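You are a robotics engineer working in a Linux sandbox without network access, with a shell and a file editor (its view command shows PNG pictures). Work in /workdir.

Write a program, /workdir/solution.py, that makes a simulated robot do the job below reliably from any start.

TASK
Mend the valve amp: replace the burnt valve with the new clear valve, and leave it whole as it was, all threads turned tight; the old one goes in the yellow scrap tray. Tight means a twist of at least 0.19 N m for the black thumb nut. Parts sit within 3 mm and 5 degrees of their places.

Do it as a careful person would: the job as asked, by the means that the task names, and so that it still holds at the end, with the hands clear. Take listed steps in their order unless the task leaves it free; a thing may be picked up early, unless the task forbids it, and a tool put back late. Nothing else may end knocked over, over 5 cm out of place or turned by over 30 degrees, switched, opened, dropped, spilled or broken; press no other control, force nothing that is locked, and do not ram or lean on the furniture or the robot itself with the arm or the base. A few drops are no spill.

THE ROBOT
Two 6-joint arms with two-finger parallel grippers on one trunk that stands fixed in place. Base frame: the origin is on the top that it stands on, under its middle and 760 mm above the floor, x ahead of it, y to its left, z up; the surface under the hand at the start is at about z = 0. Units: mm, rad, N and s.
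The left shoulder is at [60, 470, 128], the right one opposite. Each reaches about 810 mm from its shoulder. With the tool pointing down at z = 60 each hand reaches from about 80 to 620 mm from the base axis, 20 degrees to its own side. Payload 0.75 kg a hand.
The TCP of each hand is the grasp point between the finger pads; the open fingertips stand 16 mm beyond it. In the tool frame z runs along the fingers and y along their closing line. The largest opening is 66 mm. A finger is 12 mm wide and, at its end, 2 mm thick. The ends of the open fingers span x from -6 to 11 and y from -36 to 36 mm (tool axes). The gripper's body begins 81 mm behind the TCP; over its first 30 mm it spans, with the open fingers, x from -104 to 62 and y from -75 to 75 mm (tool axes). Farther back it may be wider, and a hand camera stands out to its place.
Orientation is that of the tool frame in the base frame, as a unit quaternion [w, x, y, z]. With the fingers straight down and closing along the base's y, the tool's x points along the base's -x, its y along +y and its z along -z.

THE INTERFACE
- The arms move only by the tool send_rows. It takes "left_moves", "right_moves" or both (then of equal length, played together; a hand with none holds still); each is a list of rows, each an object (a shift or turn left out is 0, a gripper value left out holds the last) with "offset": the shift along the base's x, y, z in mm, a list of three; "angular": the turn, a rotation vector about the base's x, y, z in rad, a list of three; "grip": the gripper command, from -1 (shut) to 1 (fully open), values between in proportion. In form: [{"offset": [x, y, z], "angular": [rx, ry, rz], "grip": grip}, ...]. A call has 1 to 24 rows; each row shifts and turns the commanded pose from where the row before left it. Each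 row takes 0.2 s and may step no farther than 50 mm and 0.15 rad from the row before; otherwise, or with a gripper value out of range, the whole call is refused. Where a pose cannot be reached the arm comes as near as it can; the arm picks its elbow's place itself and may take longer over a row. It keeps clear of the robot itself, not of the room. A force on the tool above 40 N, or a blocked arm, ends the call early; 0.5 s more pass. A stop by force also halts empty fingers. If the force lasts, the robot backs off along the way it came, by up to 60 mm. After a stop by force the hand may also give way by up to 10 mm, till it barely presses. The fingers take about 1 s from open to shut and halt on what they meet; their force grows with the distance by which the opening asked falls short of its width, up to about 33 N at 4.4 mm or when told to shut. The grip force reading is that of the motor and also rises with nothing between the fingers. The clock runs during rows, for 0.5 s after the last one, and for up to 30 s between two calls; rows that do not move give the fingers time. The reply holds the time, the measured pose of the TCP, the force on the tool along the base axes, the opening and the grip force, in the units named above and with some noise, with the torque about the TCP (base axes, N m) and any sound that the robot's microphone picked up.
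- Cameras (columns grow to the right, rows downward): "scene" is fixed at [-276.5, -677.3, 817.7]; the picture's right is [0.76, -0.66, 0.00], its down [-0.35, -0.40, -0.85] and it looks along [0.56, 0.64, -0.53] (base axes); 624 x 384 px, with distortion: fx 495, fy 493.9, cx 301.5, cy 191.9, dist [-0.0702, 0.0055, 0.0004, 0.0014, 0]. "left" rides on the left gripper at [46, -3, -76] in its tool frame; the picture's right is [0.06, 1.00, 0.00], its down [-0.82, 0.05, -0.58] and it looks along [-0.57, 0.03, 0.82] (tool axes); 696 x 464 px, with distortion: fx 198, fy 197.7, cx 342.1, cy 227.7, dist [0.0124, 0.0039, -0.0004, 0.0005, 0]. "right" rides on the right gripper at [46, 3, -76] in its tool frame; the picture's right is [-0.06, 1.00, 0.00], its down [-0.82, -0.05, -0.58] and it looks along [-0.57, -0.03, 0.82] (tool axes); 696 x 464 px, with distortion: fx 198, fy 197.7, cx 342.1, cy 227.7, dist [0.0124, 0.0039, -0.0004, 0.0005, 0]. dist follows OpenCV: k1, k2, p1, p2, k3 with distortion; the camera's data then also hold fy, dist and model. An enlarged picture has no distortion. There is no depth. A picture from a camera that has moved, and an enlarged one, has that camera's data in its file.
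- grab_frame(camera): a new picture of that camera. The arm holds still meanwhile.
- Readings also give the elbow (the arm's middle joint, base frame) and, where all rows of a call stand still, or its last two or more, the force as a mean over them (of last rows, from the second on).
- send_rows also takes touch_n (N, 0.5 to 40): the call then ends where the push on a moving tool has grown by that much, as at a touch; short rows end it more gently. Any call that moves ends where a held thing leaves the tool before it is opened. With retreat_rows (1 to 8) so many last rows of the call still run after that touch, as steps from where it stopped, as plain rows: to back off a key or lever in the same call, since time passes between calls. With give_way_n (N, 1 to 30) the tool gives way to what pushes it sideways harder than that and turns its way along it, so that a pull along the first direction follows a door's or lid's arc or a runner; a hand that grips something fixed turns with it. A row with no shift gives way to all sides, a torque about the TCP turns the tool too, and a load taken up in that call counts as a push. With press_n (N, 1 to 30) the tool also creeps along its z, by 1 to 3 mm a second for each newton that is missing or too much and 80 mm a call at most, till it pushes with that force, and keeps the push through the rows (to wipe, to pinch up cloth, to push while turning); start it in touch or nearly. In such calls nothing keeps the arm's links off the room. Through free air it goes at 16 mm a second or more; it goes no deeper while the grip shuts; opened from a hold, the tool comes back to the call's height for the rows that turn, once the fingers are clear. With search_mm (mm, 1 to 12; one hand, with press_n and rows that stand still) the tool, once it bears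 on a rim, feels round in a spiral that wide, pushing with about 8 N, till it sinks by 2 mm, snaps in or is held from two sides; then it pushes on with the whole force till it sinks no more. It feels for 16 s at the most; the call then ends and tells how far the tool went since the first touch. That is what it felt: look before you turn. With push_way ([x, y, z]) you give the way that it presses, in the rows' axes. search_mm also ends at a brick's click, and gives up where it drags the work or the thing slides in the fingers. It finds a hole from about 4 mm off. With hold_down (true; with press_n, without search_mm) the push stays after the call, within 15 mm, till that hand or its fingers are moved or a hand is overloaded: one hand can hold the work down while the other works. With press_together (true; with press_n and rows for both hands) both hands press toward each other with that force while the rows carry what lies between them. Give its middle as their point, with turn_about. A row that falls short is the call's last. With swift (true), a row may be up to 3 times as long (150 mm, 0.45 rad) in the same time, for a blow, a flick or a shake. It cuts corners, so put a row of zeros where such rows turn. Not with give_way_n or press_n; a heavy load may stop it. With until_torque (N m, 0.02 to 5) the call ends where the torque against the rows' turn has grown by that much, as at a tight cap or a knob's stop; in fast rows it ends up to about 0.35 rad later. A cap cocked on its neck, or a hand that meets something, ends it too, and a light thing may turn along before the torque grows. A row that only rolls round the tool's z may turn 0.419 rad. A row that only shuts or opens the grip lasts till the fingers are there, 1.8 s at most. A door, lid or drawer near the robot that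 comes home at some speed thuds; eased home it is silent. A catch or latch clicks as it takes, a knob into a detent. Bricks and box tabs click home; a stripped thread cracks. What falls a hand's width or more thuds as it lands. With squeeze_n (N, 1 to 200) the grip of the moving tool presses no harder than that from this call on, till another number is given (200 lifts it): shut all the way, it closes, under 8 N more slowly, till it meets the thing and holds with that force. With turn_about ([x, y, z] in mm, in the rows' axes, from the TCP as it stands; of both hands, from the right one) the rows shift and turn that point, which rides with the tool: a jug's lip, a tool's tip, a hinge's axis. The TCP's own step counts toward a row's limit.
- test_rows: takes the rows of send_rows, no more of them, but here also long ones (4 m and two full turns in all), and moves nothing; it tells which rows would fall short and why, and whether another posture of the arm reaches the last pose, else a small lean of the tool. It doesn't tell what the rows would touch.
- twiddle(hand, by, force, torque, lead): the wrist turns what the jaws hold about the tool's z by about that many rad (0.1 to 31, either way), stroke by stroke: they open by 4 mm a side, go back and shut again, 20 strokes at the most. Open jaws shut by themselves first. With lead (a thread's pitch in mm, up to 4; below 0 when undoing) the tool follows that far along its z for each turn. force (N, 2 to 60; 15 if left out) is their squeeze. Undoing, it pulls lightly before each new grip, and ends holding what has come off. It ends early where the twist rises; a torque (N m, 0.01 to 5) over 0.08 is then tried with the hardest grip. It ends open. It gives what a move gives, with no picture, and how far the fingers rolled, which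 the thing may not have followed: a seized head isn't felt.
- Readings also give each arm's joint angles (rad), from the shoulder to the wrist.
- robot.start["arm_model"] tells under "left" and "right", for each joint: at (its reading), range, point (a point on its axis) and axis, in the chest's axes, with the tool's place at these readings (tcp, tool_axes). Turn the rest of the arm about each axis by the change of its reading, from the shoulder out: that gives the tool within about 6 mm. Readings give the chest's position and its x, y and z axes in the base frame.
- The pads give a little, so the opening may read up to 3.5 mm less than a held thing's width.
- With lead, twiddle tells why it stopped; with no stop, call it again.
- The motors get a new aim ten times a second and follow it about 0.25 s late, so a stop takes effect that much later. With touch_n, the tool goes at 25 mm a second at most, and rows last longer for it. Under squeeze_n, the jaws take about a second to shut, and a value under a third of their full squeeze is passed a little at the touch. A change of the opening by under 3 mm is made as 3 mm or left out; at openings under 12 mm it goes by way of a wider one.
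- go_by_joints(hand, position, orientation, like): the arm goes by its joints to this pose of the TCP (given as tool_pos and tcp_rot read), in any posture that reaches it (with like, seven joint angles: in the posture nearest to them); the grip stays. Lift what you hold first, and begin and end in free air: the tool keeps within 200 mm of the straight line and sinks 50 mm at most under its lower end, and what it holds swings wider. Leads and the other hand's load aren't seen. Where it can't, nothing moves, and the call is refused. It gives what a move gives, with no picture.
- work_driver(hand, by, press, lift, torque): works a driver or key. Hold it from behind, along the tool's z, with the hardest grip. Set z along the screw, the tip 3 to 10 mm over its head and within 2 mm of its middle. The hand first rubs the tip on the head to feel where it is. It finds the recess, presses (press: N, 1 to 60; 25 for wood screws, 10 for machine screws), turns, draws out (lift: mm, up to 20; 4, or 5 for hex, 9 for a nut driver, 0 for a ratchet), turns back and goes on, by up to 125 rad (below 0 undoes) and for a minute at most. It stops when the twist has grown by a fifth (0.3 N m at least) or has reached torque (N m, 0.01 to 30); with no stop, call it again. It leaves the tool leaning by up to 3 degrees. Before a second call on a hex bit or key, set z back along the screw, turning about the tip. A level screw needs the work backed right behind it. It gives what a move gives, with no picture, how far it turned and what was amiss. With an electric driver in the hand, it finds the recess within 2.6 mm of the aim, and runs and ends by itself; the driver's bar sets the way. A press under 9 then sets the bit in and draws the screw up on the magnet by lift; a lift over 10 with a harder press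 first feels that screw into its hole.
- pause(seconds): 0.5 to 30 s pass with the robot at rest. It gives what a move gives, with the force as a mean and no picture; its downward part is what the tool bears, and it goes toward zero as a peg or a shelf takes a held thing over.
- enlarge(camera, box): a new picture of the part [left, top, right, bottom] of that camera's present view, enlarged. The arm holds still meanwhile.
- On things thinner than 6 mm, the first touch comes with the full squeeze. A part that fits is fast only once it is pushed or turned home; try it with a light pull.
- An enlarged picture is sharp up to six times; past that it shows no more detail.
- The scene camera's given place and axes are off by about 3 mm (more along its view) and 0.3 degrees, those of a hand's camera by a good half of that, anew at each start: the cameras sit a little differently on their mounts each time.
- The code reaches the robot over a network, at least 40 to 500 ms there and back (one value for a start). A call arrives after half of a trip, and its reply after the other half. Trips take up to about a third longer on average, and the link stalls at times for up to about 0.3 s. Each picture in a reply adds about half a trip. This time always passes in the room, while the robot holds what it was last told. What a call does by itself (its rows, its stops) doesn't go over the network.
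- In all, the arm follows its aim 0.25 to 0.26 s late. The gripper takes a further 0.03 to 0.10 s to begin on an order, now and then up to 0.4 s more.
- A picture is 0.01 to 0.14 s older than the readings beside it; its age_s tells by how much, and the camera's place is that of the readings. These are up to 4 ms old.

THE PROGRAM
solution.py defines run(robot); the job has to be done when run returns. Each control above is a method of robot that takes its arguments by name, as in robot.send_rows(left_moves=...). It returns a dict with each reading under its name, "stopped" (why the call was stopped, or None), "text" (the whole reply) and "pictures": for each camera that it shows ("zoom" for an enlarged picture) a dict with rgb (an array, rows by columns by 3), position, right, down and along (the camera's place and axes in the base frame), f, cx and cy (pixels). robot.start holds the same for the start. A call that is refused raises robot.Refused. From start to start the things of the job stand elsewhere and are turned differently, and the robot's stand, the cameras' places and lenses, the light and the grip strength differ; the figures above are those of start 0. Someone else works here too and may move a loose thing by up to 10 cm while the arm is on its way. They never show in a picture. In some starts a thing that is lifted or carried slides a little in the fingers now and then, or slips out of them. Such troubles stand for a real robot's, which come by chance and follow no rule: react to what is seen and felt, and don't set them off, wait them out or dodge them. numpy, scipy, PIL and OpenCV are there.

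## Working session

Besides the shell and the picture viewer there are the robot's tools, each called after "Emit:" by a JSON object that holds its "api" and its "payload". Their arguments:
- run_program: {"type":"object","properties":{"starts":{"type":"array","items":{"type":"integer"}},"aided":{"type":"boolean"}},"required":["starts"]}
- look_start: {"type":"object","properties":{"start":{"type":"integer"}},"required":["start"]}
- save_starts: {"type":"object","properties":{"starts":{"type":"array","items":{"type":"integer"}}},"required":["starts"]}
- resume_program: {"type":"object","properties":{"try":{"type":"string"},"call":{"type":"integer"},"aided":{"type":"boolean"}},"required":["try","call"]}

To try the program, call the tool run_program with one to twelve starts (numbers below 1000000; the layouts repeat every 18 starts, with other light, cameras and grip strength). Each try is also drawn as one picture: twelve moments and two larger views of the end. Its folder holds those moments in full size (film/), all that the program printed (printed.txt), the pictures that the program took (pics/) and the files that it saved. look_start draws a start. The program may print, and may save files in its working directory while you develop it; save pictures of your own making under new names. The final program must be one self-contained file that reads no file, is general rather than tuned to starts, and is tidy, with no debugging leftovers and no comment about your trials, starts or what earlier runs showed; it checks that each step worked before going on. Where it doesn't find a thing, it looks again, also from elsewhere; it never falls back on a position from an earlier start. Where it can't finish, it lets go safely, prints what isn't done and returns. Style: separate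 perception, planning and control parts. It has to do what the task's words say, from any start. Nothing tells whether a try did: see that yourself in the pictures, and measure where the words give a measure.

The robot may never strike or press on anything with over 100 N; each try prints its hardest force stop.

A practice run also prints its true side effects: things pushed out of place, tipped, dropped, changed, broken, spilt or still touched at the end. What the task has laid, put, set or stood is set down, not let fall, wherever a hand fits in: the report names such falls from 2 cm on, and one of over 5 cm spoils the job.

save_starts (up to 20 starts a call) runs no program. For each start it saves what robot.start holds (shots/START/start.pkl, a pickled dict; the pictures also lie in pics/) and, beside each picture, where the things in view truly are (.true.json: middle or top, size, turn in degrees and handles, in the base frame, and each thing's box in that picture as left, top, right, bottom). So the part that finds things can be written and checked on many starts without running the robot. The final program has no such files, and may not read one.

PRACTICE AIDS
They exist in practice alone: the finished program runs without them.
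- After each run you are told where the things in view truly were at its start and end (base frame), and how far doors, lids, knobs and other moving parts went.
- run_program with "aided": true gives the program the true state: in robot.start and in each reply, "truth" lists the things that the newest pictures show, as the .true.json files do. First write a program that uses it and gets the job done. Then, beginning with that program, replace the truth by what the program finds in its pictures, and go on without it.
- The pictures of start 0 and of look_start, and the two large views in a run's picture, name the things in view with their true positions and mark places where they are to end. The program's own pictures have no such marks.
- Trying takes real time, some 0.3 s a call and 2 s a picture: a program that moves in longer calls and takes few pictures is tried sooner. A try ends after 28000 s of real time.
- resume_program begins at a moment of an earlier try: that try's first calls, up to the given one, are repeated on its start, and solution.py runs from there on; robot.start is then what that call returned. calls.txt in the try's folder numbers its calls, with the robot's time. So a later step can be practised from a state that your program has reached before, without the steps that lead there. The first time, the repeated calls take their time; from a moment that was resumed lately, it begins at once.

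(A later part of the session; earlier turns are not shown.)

View /workdir/runs/067_start215/film.png

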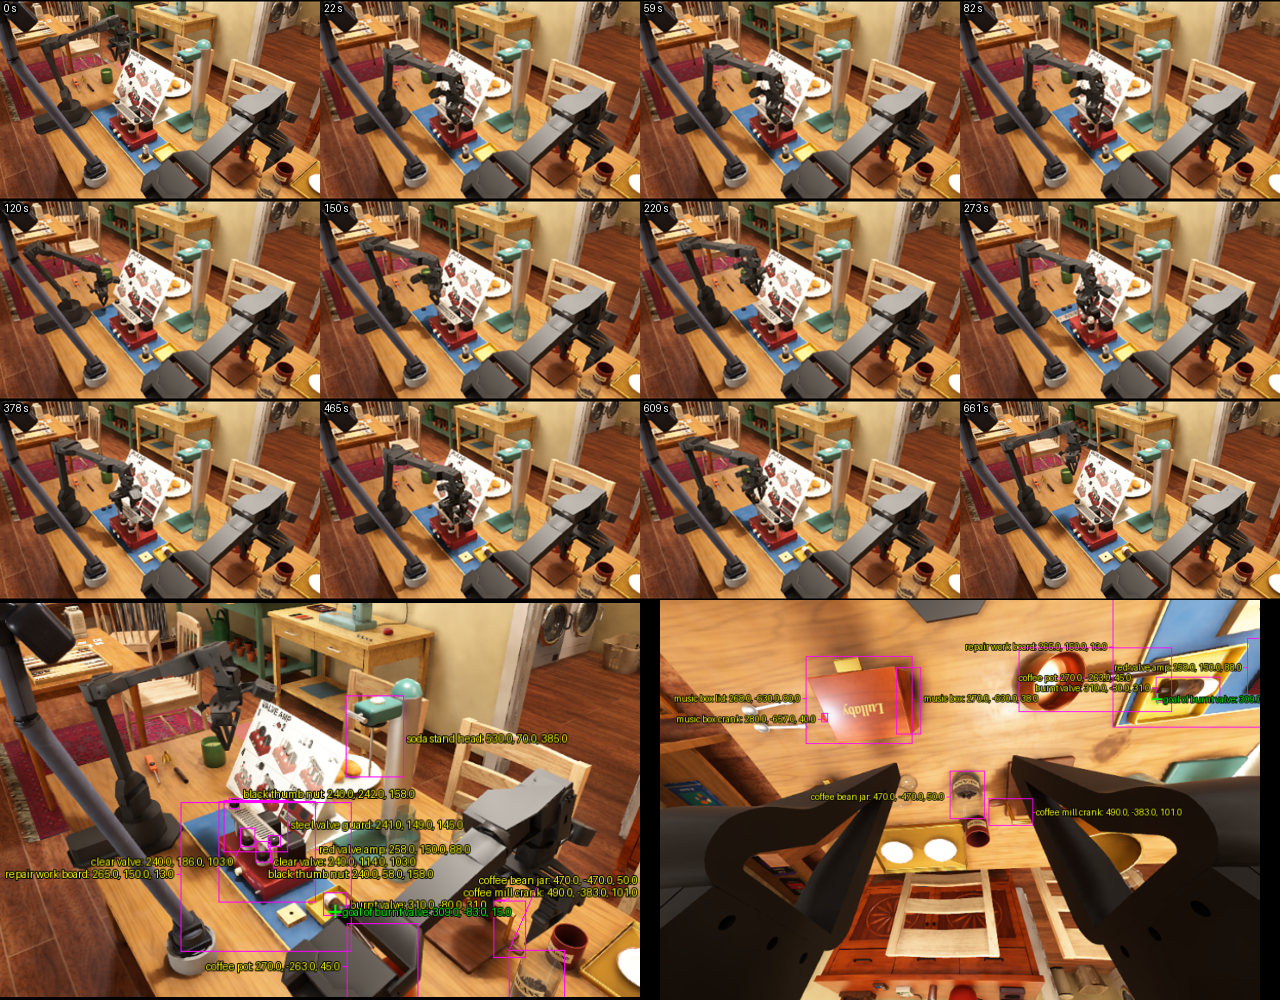

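Emit:
{"api": "run_program", "payload": {"starts": [223,224,225,226,227,228,229,230,231,232,233,234]}}

```text
start 223: the program ran to its end; ended at 834 s after 527 calls; force stops 0; side effects: none; picture: runs/068_start223/film.png
truly, at the start (base frame, mm): red valve amp middle [258.0, 150.0, 88.0], turned -90.0 degrees; steel valve guard middle [240.0, 150.0, 146.0], turned -90.0 degrees; clear valve middle [240.0, 186.0, 103.0], turned -90.0 degrees; clear valve middle [220.0, -35.0, 54.0], turned -90.0 degrees; black thumb nut middle [240.0, 242.0, 158.0], turned -90.0 degrees; black thumb nut middle [240.0, 58.0, 158.0], turned -90.0 degrees; burnt valve middle [240.0, 114.0, 103.0], turned -90.0 degrees; amp scrap top [309.0, -82.0, 15.0], turned -90.0 degrees; music box lid middle [268.0, -630.0, 80.0], turned to -0.0 degrees (shut 0.0, open 100.0); valve amp leaflet middle [464.0, 356.0, 133.0], turned -90.0 degrees; coffee mill crank middle [490.0, -383.0, 101.0], turned to 0.0 degrees (shut 0.0, open 360.0); coffee bean jar middle [470.0, -470.0, 50.0], turned -90.0 degrees; music box crank middle [280.0, -657.0, 40.0], turned to 0.0 degrees (shut 0.0, open 360.0); music box middle [270.0, -630.0, 38.0], turned -90.0 degrees; coffee pot middle [270.0, -263.0, 45.0], turned 90.0 degrees; tea glass middle [450.0, -620.0, 43.0], turned 90.0 degrees
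truly, at the end (base frame, mm): red valve amp middle [256.0, 148.0, 88.0], turned -89.0 degrees; steel valve guard middle [239.0, 147.0, 145.0], turned -89.0 degrees; clear valve middle [237.0, 184.0, 103.0], turned -89.0 degrees; clear valve middle [238.0, 112.0, 103.0], turned -92.0 degrees; black thumb nut middle [237.0, 240.0, 158.0], turned -162.0 degrees; black thumb nut middle [239.0, 56.0, 158.0], turned -153.0 degrees; burnt valve middle [309.0, -73.0, 31.0], turned -172.0 degrees; amp scrap top [310.0, -83.0, 15.0], turned -90.0 degrees; music box lid middle [268.0, -630.0, 80.0], turned to -0.0 degrees (shut 0.0, open 100.0); coffee mill crank middle [490.0, -383.0, 101.0], turned to 0.0 degrees (shut 0.0, open 360.0); coffee bean jar middle [470.0, -470.0, 50.0], turned -90.0 degrees; repair work board middle [265.0, 150.0, 13.0], turned -90.0 degrees; music box crank middle [280.0, -657.0, 40.0], turned to 0.0 degrees (shut 0.0, open 360.0); music box middle [270.0, -630.0, 38.0], turned -90.0 degrees; soda stand head middle [530.0, 70.0, 385.0], slid to 0.0 (shut 0.0, open 150.0); coffee pot middle [270.0, -263.0, 45.0], turned 90.0 degrees
truly, parts that move: music box lid turns from 0 (shut) to 100 (open) degrees: -0 at the start, -0 to -0 on the way, -0 at the end; coffee mill crank turns from 0 (shut) to 360 (open) degrees: 0 at the start, 0 to 0 on the way, 0 at the end; music box crank turns from 0 (shut) to 360 (open) degrees: 0 at the start, 0 to 0 on the way, 0 at the end; soda stand head slides from 0 (shut) to 150 (open) mm: 0 at the start, 0 to 0 on the way, 0 at the end; soda siphon stand gas button slides from 0 (shut) to 6 (open) mm: -0 at the start, -0 to -0 on the way, -0 at the end
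Thumb nut 1 is tight at 0.38 N m.
Trouble: the thumb nut is not where it should be.
Thumb nut 2 is tight at 0.35 N m.
The amp is mended.

start 224: the program ran to its end; ended at 937 s after 717 calls; force stops 0; side effects: none; picture: runs/068_start224/film.png
truly, at the start (base frame, mm): red valve amp middle [258.0, 150.0, 88.0], turned -90.0 degrees; steel valve guard middle [240.0, 150.0, 146.0], turned -90.0 degrees; clear valve middle [240.0, 186.0, 103.0], turned -90.0 degrees; clear valve middle [220.0, -35.0, 54.0], turned -90.0 degrees; black thumb nut middle [240.0, 242.0, 158.0], turned -90.0 degrees; black thumb nut middle [240.0, 58.0, 158.0], turned -90.0 degrees; burnt valve middle [240.0, 114.0, 103.0], turned -90.0 degrees; amp scrap top [309.0, -82.0, 15.0], turned -90.0 degrees; valve amp leaflet middle [464.0, 356.0, 133.0], turned -90.0 degrees; music box lid middle [268.0, -630.0, 80.0], turned to -0.0 degrees (shut 0.0, open 100.0); coffee mill crank middle [490.0, -383.0, 101.0], turned to 0.0 degrees (shut 0.0, open 360.0); coffee bean jar middle [470.0, -470.0, 50.0], turned -90.0 degrees; music box crank middle [280.0, -657.0, 40.0], turned to 0.0 degrees (shut 0.0, open 360.0); music box middle [270.0, -630.0, 38.0], turned -90.0 degrees; coffee pot middle [270.0, -263.0, 45.0], turned 90.0 degrees; tea glass middle [450.0, -620.0, 43.0], turned 90.0 degrees
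truly, at the end (base frame, mm): red valve amp middle [258.0, 149.0, 88.0], turned -90.0 degrees; steel valve guard middle [241.0, 149.0, 145.0], turned -90.0 degrees; clear valve middle [240.0, 185.0, 103.0], turned -90.0 degrees; clear valve middle [240.0, 113.0, 103.0], turned -90.0 degrees; black thumb nut middle [240.0, 241.0, 158.0], turned -149.0 degrees; black thumb nut middle [240.0, 57.0, 158.0], turned -171.0 degrees; burnt valve middle [313.0, -82.0, 31.0], turned 172.0 degrees; amp scrap top [309.0, -83.0, 15.0], turned -90.0 degrees; music box lid middle [268.0, -630.0, 80.0], turned to -0.0 degrees (shut 0.0, open 100.0); coffee mill crank middle [490.0, -383.0, 101.0], turned to 0.0 degrees (shut 0.0, open 360.0); coffee bean jar middle [470.0, -470.0, 50.0], turned -90.0 degrees; repair work board middle [265.0, 150.0, 13.0], turned -90.0 degrees; music box crank middle [280.0, -657.0, 40.0], turned to 0.0 degrees (shut 0.0, open 360.0); music box middle [270.0, -630.0, 38.0], turned -90.0 degrees; coffee pot middle [270.0, -263.0, 45.0], turned 90.0 degrees; soda stand head middle [530.0, 70.0, 385.0], slid to 0.0 (shut 0.0, open 150.0)
truly, parts that move: music box lid turns from 0 (shut) to 100 (open) degrees: -0 at the start, -0 to -0 on the way, -0 at the end; coffee mill crank turns from 0 (shut) to 360 (open) degrees: 0 at the start, 0 to 0 on the way, 0 at the end; music box crank turns from 0 (shut) to 360 (open) degrees: 0 at the start, 0 to 0 on the way, 0 at the end; soda stand head slides from 0 (shut) to 150 (open) mm: 0 at the start, 0 to 0 on the way, 0 at the end; soda siphon stand gas button slides from 0 (shut) to 6 (open) mm: -0 at the start, -0 to -0 on the way, -0 at the end
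Trouble: the guard does not go into its place.
Trouble: the guard does not go into its place.
Thumb nut 1 is tight at 0.39 N m.
Thumb nut 2 is tight at 0.30 N m.
The amp is mended.

start 225: the program ran to its end; ended at 698 s after 504 calls; force stops 0; side effects: none; picture: runs/068_start225/film.png
truly, at the start (base frame, mm): red valve amp middle [258.0, 150.0, 88.0], turned -90.0 degrees; steel valve guard middle [240.0, 150.0, 146.0], turned -90.0 degrees; clear valve middle [240.0, 186.0, 103.0], turned -90.0 degrees; clear valve middle [220.0, -35.0, 54.0], turned -90.0 degrees; black thumb nut middle [240.0, 242.0, 158.0], turned -90.0 degrees; black thumb nut middle [240.0, 58.0, 158.0], turned -90.0 degrees; burnt valve middle [240.0, 114.0, 103.0], turned -90.0 degrees; amp scrap top [309.0, -82.0, 15.0], turned -90.0 degrees; music box lid middle [268.0, -630.0, 80.0], turned to -0.0 degrees (shut 0.0, open 100.0); coffee mill crank middle [490.0, -383.0, 101.0], turned to 0.0 degrees (shut 0.0, open 360.0); soda stand head middle [530.0, 70.0, 385.0], slid to 0.0 (shut 0.0, open 150.0); valve amp leaflet middle [464.0, 356.0, 133.0], turned -90.0 degrees; soda siphon stand gas button middle [530.0, 70.0, 411.0], slid to -0.0 (shut 0.0, open 6.0); coffee bean jar middle [470.0, -470.0, 50.0], turned -90.0 degrees; coffee pot middle [270.0, -263.0, 45.0], turned 90.0 degrees; music box crank middle [280.0, -657.0, 40.0], turned to 0.0 degrees (shut 0.0, open 360.0)
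truly, at the end (base frame, mm): red valve amp middle [258.0, 150.0, 88.0], turned -90.0 degrees; steel valve guard middle [241.0, 149.0, 145.0], turned -90.0 degrees; clear valve middle [240.0, 186.0, 103.0], turned -90.0 degrees; clear valve middle [240.0, 114.0, 103.0], turned -86.0 degrees; black thumb nut middle [240.0, 242.0, 158.0], turned -147.0 degrees; black thumb nut middle [240.0, 58.0, 158.0], turned -150.0 degrees; burnt valve middle [313.0, -82.0, 30.0], turned 172.0 degrees; amp scrap top [309.0, -84.0, 15.0], turned -90.0 degrees; music box lid middle [268.0, -630.0, 80.0], turned to -0.0 degrees (shut 0.0, open 100.0); coffee mill crank middle [490.0, -383.0, 101.0], turned to 0.0 degrees (shut 0.0, open 360.0); coffee bean jar middle [470.0, -470.0, 50.0], turned -90.0 degrees; repair work board middle [265.0, 150.0, 13.0], turned -90.0 degrees; coffee pot middle [270.0, -263.0, 45.0], turned 90.0 degrees; music box crank middle [280.0, -657.0, 40.0], turned to 0.0 degrees (shut 0.0, open 360.0); music box middle [270.0, -630.0, 38.0], turned -90.0 degrees; soda stand head middle [530.0, 70.0, 385.0], slid to 0.0 (shut 0.0, open 150.0)
truly, parts that move: music box lid turns from 0 (shut) to 100 (open) degrees: -0 at the start, -0 to -0 on the way, -0 at the end; coffee mill crank turns from 0 (shut) to 360 (open) degrees: 0 at the start, 0 to 0 on the way, 0 at the end; soda stand head slides from 0 (shut) to 150 (open) mm: 0 at the start, 0 to 0 on the way, 0 at the end; soda siphon stand gas button slides from 0 (shut) to 6 (open) mm: -0 at the start, -0 to -0 on the way, -0 at the end; music box crank turns from 0 (shut) to 360 (open) degrees: 0 at the start, 0 to 0 on the way, 0 at the end; brown carton left bottom flap turns from 90 (shut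) to 0 (open) degrees: 0 at the start, 0 to 0 on the way, 0 at the end; brown carton front bottom flap turns from 90 (shut) to 0 (open) degrees: 0 at the start, 0 to 0 on the way, 0 at the end
Thumb nut 1 is tight at 0.39 N m.
Thumb nut 2 is tight at 0.41 N m.
The amp is mended.

start 226: the program ran to its end; ended at 825 s after 535 calls; force stops 0; side effects: none; picture: runs/068_start226/film.png
truly, at the start (base frame, mm): red valve amp middle [258.0, 150.0, 88.0], turned -90.0 degrees; steel valve guard middle [240.0, 150.0, 146.0], turned -90.0 degrees; clear valve middle [240.0, 186.0, 103.0], turned -90.0 degrees; clear valve middle [220.0, -35.0, 54.0], turned -90.0 degrees; black thumb nut middle [240.0, 242.0, 158.0], turned -90.0 degrees; black thumb nut middle [240.0, 58.0, 158.0], turned -90.0 degrees; burnt valve middle [240.0, 114.0, 103.0], turned -90.0 degrees; amp scrap top [309.0, -82.0, 15.0], turned -90.0 degrees; music box lid middle [268.0, -630.0, 80.0], turned to -0.0 degrees (shut 0.0, open 100.0); valve amp leaflet middle [464.0, 356.0, 133.0], turned -90.0 degrees; coffee mill crank middle [490.0, -383.0, 101.0], turned to 0.0 degrees (shut 0.0, open 360.0); coffee bean jar middle [470.0, -470.0, 50.0], turned -90.0 degrees; music box crank middle [280.0, -657.0, 40.0], turned to 0.0 degrees (shut 0.0, open 360.0); music box middle [270.0, -630.0, 38.0], turned -90.0 degrees; coffee pot middle [270.0, -263.0, 45.0], turned 90.0 degrees; tea glass middle [450.0, -620.0, 43.0], turned 90.0 degrees
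truly, at the end (base frame, mm): red valve amp middle [258.0, 150.0, 88.0], turned -90.0 degrees; steel valve guard middle [241.0, 150.0, 145.0], turned -90.0 degrees; clear valve middle [240.0, 186.0, 103.0], turned -90.0 degrees; clear valve middle [240.0, 114.0, 103.0], turned -93.0 degrees; black thumb nut middle [240.0, 242.0, 158.0], turned -160.0 degrees; black thumb nut middle [240.0, 58.0, 158.0], turned -168.0 degrees; burnt valve middle [310.0, -76.0, 31.0], turned -172.0 degrees; amp scrap top [310.0, -83.0, 15.0], turned -90.0 degrees; music box lid middle [268.0, -630.0, 80.0], turned to -0.0 degrees (shut 0.0, open 100.0); coffee mill crank middle [490.0, -383.0, 101.0], turned to 0.0 degrees (shut 0.0, open 360.0); coffee bean jar middle [470.0, -470.0, 50.0], turned -90.0 degrees; repair work board middle [265.0, 150.0, 13.0], turned -90.0 degrees; soda stand head middle [530.0, 70.0, 385.0], slid to 0.0 (shut 0.0, open 150.0); music box crank middle [280.0, -657.0, 40.0], turned to 0.0 degrees (shut 0.0, open 360.0); music box middle [270.0, -630.0, 38.0], turned -90.0 degrees; coffee pot middle [270.0, -263.0, 45.0], turned 90.0 degrees
truly, parts that move: music box lid turns from 0 (shut) to 100 (open) degrees: -0 at the start, -0 to -0 on the way, -0 at the end; coffee mill crank turns from 0 (shut) to 360 (open) degrees: 0 at the start, 0 to 0 on the way, 0 at the end; music box crank turns from 0 (shut) to 360 (open) degrees: 0 at the start, 0 to 0 on the way, 0 at the end; soda stand head slides from 0 (shut) to 150 (open) mm: 0 at the start, 0 to 0 on the way, 0 at the end; soda siphon stand gas button slides from 0 (shut) to 6 (open) mm: -0 at the start, -0 to -0 on the way, -0 at the end
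Thumb nut 1 is tight at 0.38 N m.
Thumb nut 2 is tight at 0.34 N m.
The amp is mended.

start 227: the program ran to its end; ended at 745 s after 492 calls; force stops 0; side effects: none; picture: runs/068_start227/film.png
truly, at the start (base frame, mm): red valve amp middle [258.0, 150.0, 88.0], turned -90.0 degrees; steel valve guard middle [240.0, 150.0, 146.0], turned -90.0 degrees; clear valve middle [240.0, 186.0, 103.0], turned -90.0 degrees; clear valve middle [220.0, -35.0, 54.0], turned -90.0 degrees; black thumb nut middle [240.0, 242.0, 158.0], turned -90.0 degrees; black thumb nut middle [240.0, 58.0, 158.0], turned -90.0 degrees; burnt valve middle [240.0, 114.0, 103.0], turned -90.0 degrees; amp scrap top [309.0, -82.0, 15.0], turned -90.0 degrees; music box lid middle [268.0, -630.0, 80.0], turned to -0.0 degrees (shut 0.0, open 100.0); valve amp leaflet middle [464.0, 356.0, 133.0], turned -90.0 degrees; coffee mill crank middle [490.0, -383.0, 101.0], turned to 0.0 degrees (shut 0.0, open 360.0); coffee bean jar middle [470.0, -470.0, 50.0], turned -90.0 degrees; coffee pot middle [270.0, -263.0, 45.0], turned 90.0 degrees; music box crank middle [280.0, -657.0, 40.0], turned to 0.0 degrees (shut 0.0, open 360.0); music box middle [270.0, -630.0, 38.0], turned -90.0 degrees; soda stand head middle [530.0, 70.0, 385.0], slid to 0.0 (shut 0.0, open 150.0)
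truly, at the end (base frame, mm): red valve amp middle [258.0, 150.0, 88.0], turned -90.0 degrees; steel valve guard middle [240.0, 150.0, 145.0], turned -90.0 degrees; clear valve middle [240.0, 186.0, 103.0], turned -90.0 degrees; clear valve middle [239.0, 114.0, 103.0], turned -90.0 degrees; black thumb nut middle [240.0, 242.0, 158.0], turned -153.0 degrees; black thumb nut middle [239.0, 58.0, 158.0], turned -134.0 degrees; burnt valve middle [313.0, -78.0, 31.0], turned 172.0 degrees; amp scrap top [309.0, -82.0, 15.0], turned -90.0 degrees; music box lid middle [268.0, -630.0, 80.0], turned to -0.0 degrees (shut 0.0, open 100.0); coffee mill crank middle [490.0, -383.0, 101.0], turned to 0.0 degrees (shut 0.0, open 360.0); coffee bean jar middle [470.0, -470.0, 50.0], turned -90.0 degrees; repair work board middle [265.0, 150.0, 13.0], turned -90.0 degrees; coffee pot middle [270.0, -263.0, 45.0], turned 90.0 degrees; music box crank middle [280.0, -657.0, 40.0], turned to 0.0 degrees (shut 0.0, open 360.0); music box middle [270.0, -630.0, 38.0], turned -90.0 degrees; soda stand head middle [530.0, 70.0, 385.0], slid to 0.0 (shut 0.0, open 150.0)
truly, parts that move: music box lid turns from 0 (shut) to 100 (open) degrees: -0 at the start, -0 to -0 on the way, -0 at the end; coffee mill crank turns from 0 (shut) to 360 (open) degrees: 0 at the start, 0 to 0 on the way, 0 at the end; music box crank turns from 0 (shut) to 360 (open) degrees: 0 at the start, 0 to 0 on the way, 0 at the end; soda stand head slides from 0 (shut) to 150 (open) mm: 0 at the start, 0 to 0 on the way, 0 at the end; soda siphon stand gas button slides from 0 (shut) to 6 (open) mm: -0 at the start, -0 to -0 on the way, -0 at the end
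Thumb nut 1 is tight at 0.39 N m.
Thumb nut 2 is tight at 0.24 N m.
The amp is mended.

start 228: the program ran to its end; ended at 910 s after 534 calls; force stops 0; side effects: none; picture: runs/068_start228/film.png
truly, at the start (base frame, mm): red valve amp middle [258.0, 150.0, 88.0], turned -90.0 degrees; steel valve guard middle [240.0, 150.0, 146.0], turned -90.0 degrees; clear valve middle [240.0, 186.0, 103.0], turned -90.0 degrees; clear valve middle [220.0, -35.0, 54.0], turned -90.0 degrees; black thumb nut middle [240.0, 242.0, 158.0], turned -90.0 degrees; black thumb nut middle [240.0, 58.0, 158.0], turned -90.0 degrees; burnt valve middle [240.0, 114.0, 103.0], turned -90.0 degrees; amp scrap top [309.0, -82.0, 15.0], turned -90.0 degrees; music box lid middle [268.0, -630.0, 80.0], turned to -0.0 degrees (shut 0.0, open 100.0); valve amp leaflet middle [464.0, 356.0, 133.0], turned -90.0 degrees; coffee mill crank middle [490.0, -383.0, 101.0], turned to 0.0 degrees (shut 0.0, open 360.0); coffee bean jar middle [470.0, -470.0, 50.0], turned -90.0 degrees; music box crank middle [280.0, -657.0, 40.0], turned to 0.0 degrees (shut 0.0, open 360.0); music box middle [270.0, -630.0, 38.0], turned -90.0 degrees; coffee pot middle [270.0, -263.0, 45.0], turned 90.0 degrees; tea glass middle [450.0, -620.0, 43.0], turned 90.0 degrees
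truly, at the end (base frame, mm): red valve amp middle [258.0, 150.0, 88.0], turned -90.0 degrees; steel valve guard middle [240.0, 150.0, 145.0], turned -90.0 degrees; clear valve middle [240.0, 186.0, 103.0], turned -90.0 degrees; clear valve middle [240.0, 114.0, 103.0], turned -91.0 degrees; black thumb nut middle [240.0, 242.0, 158.0], turned -156.0 degrees; black thumb nut middle [240.0, 58.0, 158.0], turned -160.0 degrees; burnt valve middle [310.0, -78.0, 31.0], turned -172.0 degrees; amp scrap top [311.0, -90.0, 15.0], turned -90.0 degrees; music box lid middle [268.0, -630.0, 80.0], turned to -0.0 degrees (shut 0.0, open 100.0); coffee mill crank middle [490.0, -383.0, 101.0], turned to 0.0 degrees (shut 0.0, open 360.0); coffee bean jar middle [470.0, -470.0, 50.0], turned -90.0 degrees; soda stand head middle [530.0, 70.0, 385.0], slid to 0.0 (shut 0.0, open 150.0); repair work board middle [265.0, 150.0, 13.0], turned -90.0 degrees; music box crank middle [280.0, -657.0, 40.0], turned to 0.0 degrees (shut 0.0, open 360.0); music box middle [270.0, -630.0, 38.0], turned -90.0 degrees; coffee pot middle [270.0, -263.0, 45.0], turned 90.0 degrees
truly, parts that move: music box lid turns from 0 (shut) to 100 (open) degrees: -0 at the start, -0 to -0 on the way, -0 at the end; coffee mill crank turns from 0 (shut) to 360 (open) degrees: 0 at the start, 0 to 0 on the way, 0 at the end; music box crank turns from 0 (shut) to 360 (open) degrees: 0 at the start, 0 to 0 on the way, 0 at the end; soda stand head slides from 0 (shut) to 150 (open) mm: 0 at the start, 0 to 0 on the way, 0 at the end; soda siphon stand gas button slides from 0 (shut) to 6 (open) mm: -0 at the start, -0 to -0 on the way, -0 at the end
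Thumb nut 1 is tight at 0.36 N m.
Thumb nut 2 is tight at 0.39 N m.
The amp is mended.

start 229: the program ran to its end; ended at 843 s after 474 calls; force stops 0; side effects: none; picture: runs/068_start229/film.png
truly, at the start (base frame, mm): red valve amp middle [258.0, 150.0, 88.0], turned -90.0 degrees; steel valve guard middle [240.0, 150.0, 146.0], turned -90.0 degrees; clear valve middle [240.0, 186.0, 103.0], turned -90.0 degrees; clear valve middle [220.0, -35.0, 54.0], turned -90.0 degrees; black thumb nut middle [240.0, 242.0, 158.0], turned -90.0 degrees; black thumb nut middle [240.0, 58.0, 158.0], turned -90.0 degrees; burnt valve middle [240.0, 114.0, 103.0], turned -90.0 degrees; amp scrap top [309.0, -82.0, 15.0], turned -90.0 degrees; valve amp leaflet middle [464.0, 356.0, 133.0], turned -90.0 degrees; music box lid middle [268.0, -630.0, 80.0], turned to -0.0 degrees (shut 0.0, open 100.0); coffee mill crank middle [490.0, -383.0, 101.0], turned to 0.0 degrees (shut 0.0, open 360.0); coffee bean jar middle [470.0, -470.0, 50.0], turned -90.0 degrees; music box crank middle [280.0, -657.0, 40.0], turned to 0.0 degrees (shut 0.0, open 360.0); music box middle [270.0, -630.0, 38.0], turned -90.0 degrees; coffee pot middle [270.0, -263.0, 45.0], turned 90.0 degrees; soda stand head middle [530.0, 70.0, 385.0], slid to 0.0 (shut 0.0, open 150.0)
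truly, at the end (base frame, mm): red valve amp middle [258.0, 150.0, 88.0], turned -90.0 degrees; steel valve guard middle [240.0, 150.0, 145.0], turned -90.0 degrees; clear valve middle [240.0, 186.0, 103.0], turned -90.0 degrees; clear valve middle [240.0, 114.0, 103.0], turned -90.0 degrees; black thumb nut middle [240.0, 242.0, 158.0], turned -146.0 degrees; black thumb nut middle [240.0, 58.0, 158.0], turned -83.0 degrees; burnt valve middle [313.0, -74.0, 31.0], turned 157.0 degrees; amp scrap top [309.0, -82.0, 15.0], turned -90.0 degrees; music box lid middle [268.0, -630.0, 80.0], turned to -0.0 degrees (shut 0.0, open 100.0); coffee mill crank middle [490.0, -383.0, 101.0], turned to 0.0 degrees (shut 0.0, open 360.0); coffee bean jar middle [470.0, -470.0, 50.0], turned -90.0 degrees; repair work board middle [265.0, 150.0, 13.0], turned -90.0 degrees; music box crank middle [280.0, -657.0, 40.0], turned to 0.0 degrees (shut 0.0, open 360.0); music box middle [270.0, -630.0, 38.0], turned -90.0 degrees; soda stand head middle [530.0, 70.0, 385.0], slid to 0.0 (shut 0.0, open 150.0); coffee pot middle [270.0, -263.0, 45.0], turned 90.0 degrees
truly, parts that move: music box lid turns from 0 (shut) to 100 (open) degrees: -0 at the start, -0 to -0 on the way, -0 at the end; coffee mill crank turns from 0 (shut) to 360 (open) degrees: 0 at the start, 0 to 0 on the way, 0 at the end; music box crank turns from 0 (shut) to 360 (open) degrees: 0 at the start, 0 to 0 on the way, 0 at the end; soda stand head slides from 0 (shut) to 150 (open) mm: 0 at the start, 0 to 0 on the way, 0 at the end; soda siphon stand gas button slides from 0 (shut) to 6 (open) mm: -0 at the start, -0 to -0 on the way, -0 at the end
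Thumb nut 1 is tight at 0.39 N m.
Thumb nut 2 is tight at 0.43 N m.
The amp is mended.

start 230: the program ran to its end; ended at 741 s after 524 calls; force stops 0; side effects: none; picture: runs/068_start230/film.png
truly, at the start (base frame, mm): red valve amp middle [258.0, 150.0, 88.0], turned -90.0 degrees; steel valve guard middle [240.0, 150.0, 146.0], turned -90.0 degrees; clear valve middle [240.0, 186.0, 103.0], turned -90.0 degrees; clear valve middle [220.0, -35.0, 54.0], turned -90.0 degrees; black thumb nut middle [240.0, 242.0, 158.0], turned -90.0 degrees; black thumb nut middle [240.0, 58.0, 158.0], turned -90.0 degrees; burnt valve middle [240.0, 114.0, 103.0], turned -90.0 degrees; amp scrap top [309.0, -82.0, 15.0], turned -90.0 degrees; music box lid middle [268.0, -630.0, 80.0], turned to -0.0 degrees (shut 0.0, open 100.0); coffee mill crank middle [490.0, -383.0, 101.0], turned to 0.0 degrees (shut 0.0, open 360.0); valve amp leaflet middle [464.0, 356.0, 133.0], turned -90.0 degrees; coffee bean jar middle [470.0, -470.0, 50.0], turned -90.0 degrees; coffee pot middle [270.0, -263.0, 45.0], turned 90.0 degrees; music box crank middle [280.0, -657.0, 40.0], turned to 0.0 degrees (shut 0.0, open 360.0); music box middle [270.0, -630.0, 38.0], turned -90.0 degrees; soda stand head middle [530.0, 70.0, 385.0], slid to 0.0 (shut 0.0, open 150.0)
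truly, at the end (base frame, mm): red valve amp middle [258.0, 150.0, 88.0], turned -90.0 degrees; steel valve guard middle [241.0, 149.0, 145.0], turned -90.0 degrees; clear valve middle [240.0, 186.0, 103.0], turned -90.0 degrees; clear valve middle [240.0, 114.0, 103.0], turned -90.0 degrees; black thumb nut middle [240.0, 242.0, 158.0], turned -163.0 degrees; black thumb nut middle [240.0, 58.0, 158.0], turned -146.0 degrees; burnt valve middle [316.0, -76.0, 31.0], turned 158.0 degrees; amp scrap top [309.0, -82.0, 15.0], turned -90.0 degrees; music box lid middle [268.0, -630.0, 80.0], turned to -0.0 degrees (shut 0.0, open 100.0); coffee mill crank middle [490.0, -383.0, 101.0], turned to 0.0 degrees (shut 0.0, open 360.0); coffee bean jar middle [470.0, -470.0, 50.0], turned -90.0 degrees; repair work board middle [265.0, 150.0, 13.0], turned -90.0 degrees; coffee pot middle [270.0, -263.0, 45.0], turned 90.0 degrees; music box crank middle [280.0, -657.0, 40.0], turned to 0.0 degrees (shut 0.0, open 360.0); music box middle [270.0, -630.0, 38.0], turned -90.0 degrees; soda stand head middle [530.0, 70.0, 385.0], slid to 0.0 (shut 0.0, open 150.0)
truly, parts that move: music box lid turns from 0 (shut) to 100 (open) degrees: -0 at the start, -0 to -0 on the way, -0 at the end; coffee mill crank turns from 0 (shut) to 360 (open) degrees: 0 at the start, 0 to 0 on the way, 0 at the end; music box crank turns from 0 (shut) to 360 (open) degrees: 0 at the start, 0 to 0 on the way, 0 at the end; soda stand head slides from 0 (shut) to 150 (open) mm: 0 at the start, 0 to 0 on the way, 0 at the end; soda siphon stand gas button slides from 0 (shut) to 6 (open) mm: -0 at the start, -0 to -0 on the way, -0 at the end
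Thumb nut 1 is tight at 0.36 N m.
Thumb nut 2 is tight at 0.35 N m.
The amp is mended.

start 231: the program ran to its end; ended at 572 s after 567 calls; force stops 0; side effects: none; picture: runs/068_start231/film.png
truly, at the start (base frame, mm): red valve amp middle [258.0, 150.0, 88.0], turned -90.0 degrees; steel valve guard middle [240.0, 150.0, 146.0], turned -90.0 degrees; clear valve middle [240.0, 186.0, 103.0], turned -90.0 degrees; clear valve middle [220.0, -35.0, 54.0], turned -90.0 degrees; black thumb nut middle [240.0, 242.0, 158.0], turned -90.0 degrees; black thumb nut middle [240.0, 58.0, 158.0], turned -90.0 degrees; burnt valve middle [240.0, 114.0, 103.0], turned -90.0 degrees; amp scrap top [309.0, -82.0, 15.0], turned -90.0 degrees; music box lid middle [268.0, -630.0, 80.0], turned to -0.0 degrees (shut 0.0, open 100.0); valve amp leaflet middle [464.0, 356.0, 133.0], turned -90.0 degrees; coffee mill crank middle [490.0, -383.0, 101.0], turned to 0.0 degrees (shut 0.0, open 360.0); coffee bean jar middle [470.0, -470.0, 50.0], turned -90.0 degrees; music box crank middle [280.0, -657.0, 40.0], turned to 0.0 degrees (shut 0.0, open 360.0); music box middle [270.0, -630.0, 38.0], turned -90.0 degrees; coffee pot middle [270.0, -263.0, 45.0], turned 90.0 degrees; tea glass middle [450.0, -620.0, 43.0], turned 90.0 degrees
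truly, at the end (base frame, mm): red valve amp middle [258.0, 150.0, 88.0], turned -90.0 degrees; steel valve guard middle [249.0, 232.0, 143.0], turned -18.0 degrees; clear valve middle [220.0, -35.0, 54.0], turned -90.0 degrees; black thumb nut middle [279.0, 421.0, 17.0], turned -93.0 degrees; black thumb nut middle [239.0, 418.0, 17.0], turned -84.0 degrees; burnt valve middle [240.0, 114.0, 103.0], turned -90.0 degrees; amp scrap top [309.0, -82.0, 15.0], turned -90.0 degrees; music box lid middle [268.0, -630.0, 80.0], turned to -0.0 degrees (shut 0.0, open 100.0); coffee mill crank middle [490.0, -383.0, 101.0], turned to 0.0 degrees (shut 0.0, open 360.0); coffee bean jar middle [470.0, -470.0, 50.0], turned -90.0 degrees; repair work board middle [265.0, 150.0, 13.0], turned -90.0 degrees; yellow scrap tray middle [309.0, -82.0, 22.0], turned -90.0 degrees; music box crank middle [280.0, -657.0, 40.0], turned to 0.0 degrees (shut 0.0, open 360.0); music box middle [270.0, -630.0, 38.0], turned -90.0 degrees; coffee pot middle [270.0, -263.0, 45.0], turned 90.0 degrees; tea glass middle [450.0, -620.0, 43.0], turned 90.0 degrees
truly, parts that move: music box lid turns from 0 (shut) to 100 (open) degrees: -0 at the start, -0 to -0 on the way, -0 at the end; coffee mill crank turns from 0 (shut) to 360 (open) degrees: 0 at the start, 0 to 0 on the way, 0 at the end; music box crank turns from 0 (shut) to 360 (open) degrees: 0 at the start, 0 to 0 on the way, 0 at the end; soda stand head slides from 0 (shut) to 150 (open) mm: 0 at the start, 0 to 0 on the way, 0 at the end; soda siphon stand gas button slides from 0 (shut) to 6 (open) mm: -0 at the start, -0 to -0 on the way, -0 at the end
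Trouble: the hand was held up on its way.
Trouble: the guard is nowhere to be seen.
Trouble: the guard is nowhere to be seen.
Trouble: the guard is nowhere to be seen.
Trouble: the guard is nowhere to be seen.
Not done: take off the guard; tell which valve is burnt; pull and scrap the burnt valve; plug in the new valve; gather what has fallen; put the guard back; screw the first thumb nut tight; screw the second thumb nut tight; take the hand away.

start 232: the program ran to its end; ended at 699 s after 507 calls; force stops 0; side effects: none; picture: runs/068_start232/film.png
truly, at the start (base frame, mm): red valve amp middle [258.0, 150.0, 88.0], turned -90.0 degrees; steel valve guard middle [240.0, 150.0, 146.0], turned -90.0 degrees; clear valve middle [240.0, 186.0, 103.0], turned -90.0 degrees; clear valve middle [220.0, -35.0, 54.0], turned -90.0 degrees; black thumb nut middle [240.0, 242.0, 158.0], turned -90.0 degrees; black thumb nut middle [240.0, 58.0, 158.0], turned -90.0 degrees; burnt valve middle [240.0, 114.0, 103.0], turned -90.0 degrees; amp scrap top [309.0, -82.0, 15.0], turned -90.0 degrees; music box lid middle [268.0, -630.0, 80.0], turned to -0.0 degrees (shut 0.0, open 100.0); coffee mill crank middle [490.0, -383.0, 101.0], turned to 0.0 degrees (shut 0.0, open 360.0); valve amp leaflet middle [464.0, 356.0, 133.0], turned -90.0 degrees; soda stand head middle [530.0, 70.0, 385.0], slid to 0.0 (shut 0.0, open 150.0); soda siphon stand gas button middle [530.0, 70.0, 411.0], slid to -0.0 (shut 0.0, open 6.0); coffee bean jar middle [470.0, -470.0, 50.0], turned -90.0 degrees; music box crank middle [280.0, -657.0, 40.0], turned to 0.0 degrees (shut 0.0, open 360.0); music box middle [270.0, -630.0, 38.0], turned -90.0 degrees
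truly, at the end (base frame, mm): red valve amp middle [258.0, 150.0, 88.0], turned -90.0 degrees; steel valve guard middle [240.0, 150.0, 145.0], turned -90.0 degrees; clear valve middle [240.0, 186.0, 103.0], turned -90.0 degrees; clear valve middle [240.0, 114.0, 103.0], turned -91.0 degrees; black thumb nut middle [240.0, 242.0, 158.0], turned -156.0 degrees; black thumb nut middle [240.0, 58.0, 158.0], turned -136.0 degrees; burnt valve middle [306.0, -80.0, 31.0], turned -168.0 degrees; amp scrap top [311.0, -89.0, 15.0], turned -90.0 degrees; music box lid middle [268.0, -630.0, 80.0], turned to -0.0 degrees (shut 0.0, open 100.0); coffee mill crank middle [490.0, -383.0, 101.0], turned to 0.0 degrees (shut 0.0, open 360.0); coffee bean jar middle [470.0, -470.0, 50.0], turned -90.0 degrees; repair work board middle [265.0, 150.0, 13.0], turned -90.0 degrees; music box crank middle [280.0, -657.0, 40.0], turned to 0.0 degrees (shut 0.0, open 360.0); music box middle [270.0, -630.0, 38.0], turned -90.0 degrees; soda stand head middle [530.0, 70.0, 385.0], slid to 0.0 (shut 0.0, open 150.0); coffee pot middle [270.0, -263.0, 45.0], turned 90.0 degrees
truly, parts that move: music box lid turns from 0 (shut) to 100 (open) degrees: -0 at the start, -0 to -0 on the way, -0 at the end; coffee mill crank turns from 0 (shut) to 360 (open) degrees: 0 at the start, 0 to 0 on the way, 0 at the end; soda stand head slides from 0 (shut) to 150 (open) mm: 0 at the start, 0 to 0 on the way, 0 at the end; soda siphon stand gas button slides from 0 (shut) to 6 (open) mm: -0 at the start, -0 to -0 on the way, -0 at the end; music box crank turns from 0 (shut) to 360 (open) degrees: 0 at the start, 0 to 0 on the way, 0 at the end
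Thumb nut 1 is tight at 0.36 N m.
Thumb nut 2 is tight at 0.36 N m.
The amp is mended.

start 233: the program ran to its end; ended at 700 s after 517 calls; force stops 0; side effects: none; picture: runs/068_start233/film.png
truly, at the start (base frame, mm): red valve amp middle [258.0, 150.0, 88.0], turned -90.0 degrees; steel valve guard middle [240.0, 150.0, 146.0], turned -90.0 degrees; clear valve middle [240.0, 186.0, 103.0], turned -90.0 degrees; clear valve middle [220.0, -35.0, 54.0], turned -90.0 degrees; black thumb nut middle [240.0, 242.0, 158.0], turned -90.0 degrees; black thumb nut middle [240.0, 58.0, 158.0], turned -90.0 degrees; burnt valve middle [240.0, 114.0, 103.0], turned -90.0 degrees; amp scrap top [309.0, -82.0, 15.0], turned -90.0 degrees; valve amp leaflet middle [464.0, 356.0, 133.0], turned -90.0 degrees; music box lid middle [268.0, -630.0, 80.0], turned to -0.0 degrees (shut 0.0, open 100.0); coffee mill crank middle [490.0, -383.0, 101.0], turned to 0.0 degrees (shut 0.0, open 360.0); coffee bean jar middle [470.0, -470.0, 50.0], turned -90.0 degrees; music box crank middle [280.0, -657.0, 40.0], turned to 0.0 degrees (shut 0.0, open 360.0); music box middle [270.0, -630.0, 38.0], turned -90.0 degrees; coffee pot middle [270.0, -263.0, 45.0], turned 90.0 degrees; tea glass middle [450.0, -620.0, 43.0], turned 90.0 degrees
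truly, at the end (base frame, mm): red valve amp middle [258.0, 150.0, 88.0], turned -90.0 degrees; steel valve guard middle [240.0, 149.0, 145.0], turned -90.0 degrees; clear valve middle [240.0, 186.0, 103.0], turned -90.0 degrees; clear valve middle [240.0, 114.0, 103.0], turned -89.0 degrees; black thumb nut middle [240.0, 242.0, 158.0], turned -157.0 degrees; black thumb nut middle [240.0, 58.0, 158.0], turned -141.0 degrees; burnt valve middle [314.0, -78.0, 30.0], turned 172.0 degrees; amp scrap top [309.0, -82.0, 15.0], turned -90.0 degrees; music box lid middle [268.0, -630.0, 80.0], turned to -0.0 degrees (shut 0.0, open 100.0); coffee mill crank middle [490.0, -383.0, 101.0], turned to 0.0 degrees (shut 0.0, open 360.0); coffee bean jar middle [470.0, -470.0, 50.0], turned -90.0 degrees; repair work board middle [265.0, 150.0, 13.0], turned -90.0 degrees; music box crank middle [280.0, -657.0, 40.0], turned to 0.0 degrees (shut 0.0, open 360.0); music box middle [270.0, -630.0, 38.0], turned -90.0 degrees; soda stand head middle [530.0, 70.0, 385.0], slid to 0.0 (shut 0.0, open 150.0); coffee pot middle [270.0, -263.0, 45.0], turned 90.0 degrees
truly, parts that move: music box lid turns from 0 (shut) to 100 (open) degrees: -0 at the start, -0 to -0 on the way, -0 at the end; coffee mill crank turns from 0 (shut) to 360 (open) degrees: 0 at the start, 0 to 0 on the way, 0 at the end; music box crank turns from 0 (shut) to 360 (open) degrees: 0 at the start, 0 to 0 on the way, 0 at the end; soda stand head slides from 0 (shut) to 150 (open) mm: 0 at the start, 0 to 0 on the way, 0 at the end; soda siphon stand gas button slides from 0 (shut) to 6 (open) mm: -0 at the start, -0 to -0 on the way, -0 at the end
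Thumb nut 1 is tight at 0.42 N m.
Thumb nut 2 is tight at 0.36 N m.
The amp is mended.

start 234: the program ran to its end; ended at 697 s after 513 calls; force stops 0; side effects: none; picture: runs/068_start234/film.png
truly, at the start (base frame, mm): red valve amp middle [258.0, 150.0, 88.0], turned -90.0 degrees; steel valve guard middle [240.0, 150.0, 146.0], turned -90.0 degrees; clear valve middle [240.0, 186.0, 103.0], turned -90.0 degrees; clear valve middle [220.0, -35.0, 54.0], turned -90.0 degrees; black thumb nut middle [240.0, 242.0, 158.0], turned -90.0 degrees; black thumb nut middle [240.0, 58.0, 158.0], turned -90.0 degrees; burnt valve middle [240.0, 114.0, 103.0], turned -90.0 degrees; amp scrap top [309.0, -82.0, 15.0], turned -90.0 degrees; music box lid middle [268.0, -630.0, 80.0], turned to -0.0 degrees (shut 0.0, open 100.0); valve amp leaflet middle [464.0, 356.0, 133.0], turned -90.0 degrees; coffee mill crank middle [490.0, -383.0, 101.0], turned to 0.0 degrees (shut 0.0, open 360.0); coffee bean jar middle [470.0, -470.0, 50.0], turned -90.0 degrees; music box crank middle [280.0, -657.0, 40.0], turned to 0.0 degrees (shut 0.0, open 360.0); music box middle [270.0, -630.0, 38.0], turned -90.0 degrees; coffee pot middle [270.0, -263.0, 45.0], turned 90.0 degrees; soda stand head middle [530.0, 70.0, 385.0], slid to 0.0 (shut 0.0, open 150.0)
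truly, at the end (base frame, mm): red valve amp middle [258.0, 150.0, 88.0], turned -90.0 degrees; steel valve guard middle [241.0, 149.0, 145.0], turned -90.0 degrees; clear valve middle [240.0, 186.0, 103.0], turned -90.0 degrees; clear valve middle [240.0, 114.0, 103.0], turned -90.0 degrees; black thumb nut middle [240.0, 242.0, 158.0], turned -151.0 degrees; black thumb nut middle [240.0, 58.0, 158.0], turned -132.0 degrees; burnt valve middle [310.0, -81.0, 31.0], turned 172.0 degrees; amp scrap top [310.0, -87.0, 15.0], turned -90.0 degrees; music box lid middle [268.0, -630.0, 80.0], turned to -0.0 degrees (shut 0.0, open 100.0); coffee mill crank middle [490.0, -383.0, 101.0], turned to 0.0 degrees (shut 0.0, open 360.0); coffee bean jar middle [470.0, -470.0, 50.0], turned -90.0 degrees; repair work board middle [265.0, 150.0, 13.0], turned -90.0 degrees; music box crank middle [280.0, -657.0, 40.0], turned to 0.0 degrees (shut 0.0, open 360.0); music box middle [270.0, -630.0, 38.0], turned -90.0 degrees; soda stand head middle [530.0, 70.0, 385.0], slid to 0.0 (shut 0.0, open 150.0); coffee pot middle [270.0, -263.0, 45.0], turned 90.0 degrees
truly, parts that move: music box lid turns from 0 (shut) to 100 (open) degrees: -0 at the start, -0 to -0 on the way, -0 at the end; coffee mill crank turns from 0 (shut) to 360 (open) degrees: 0 at the start, 0 to 0 on the way, 0 at the end; music box crank turns from 0 (shut) to 360 (open) degrees: 0 at the start, 0 to 0 on the way, 0 at the end; soda stand head slides from 0 (shut) to 150 (open) mm: 0 at the start, 0 to 0 on the way, 0 at the end; soda siphon stand gas button slides from 0 (shut) to 6 (open) mm: -0 at the start, -0 to -0 on the way, -0 at the end
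Thumb nut 1 is tight at 0.39 N m.
Thumb nut 2 is tight at 0.34 N m.
The amp is mended.
```

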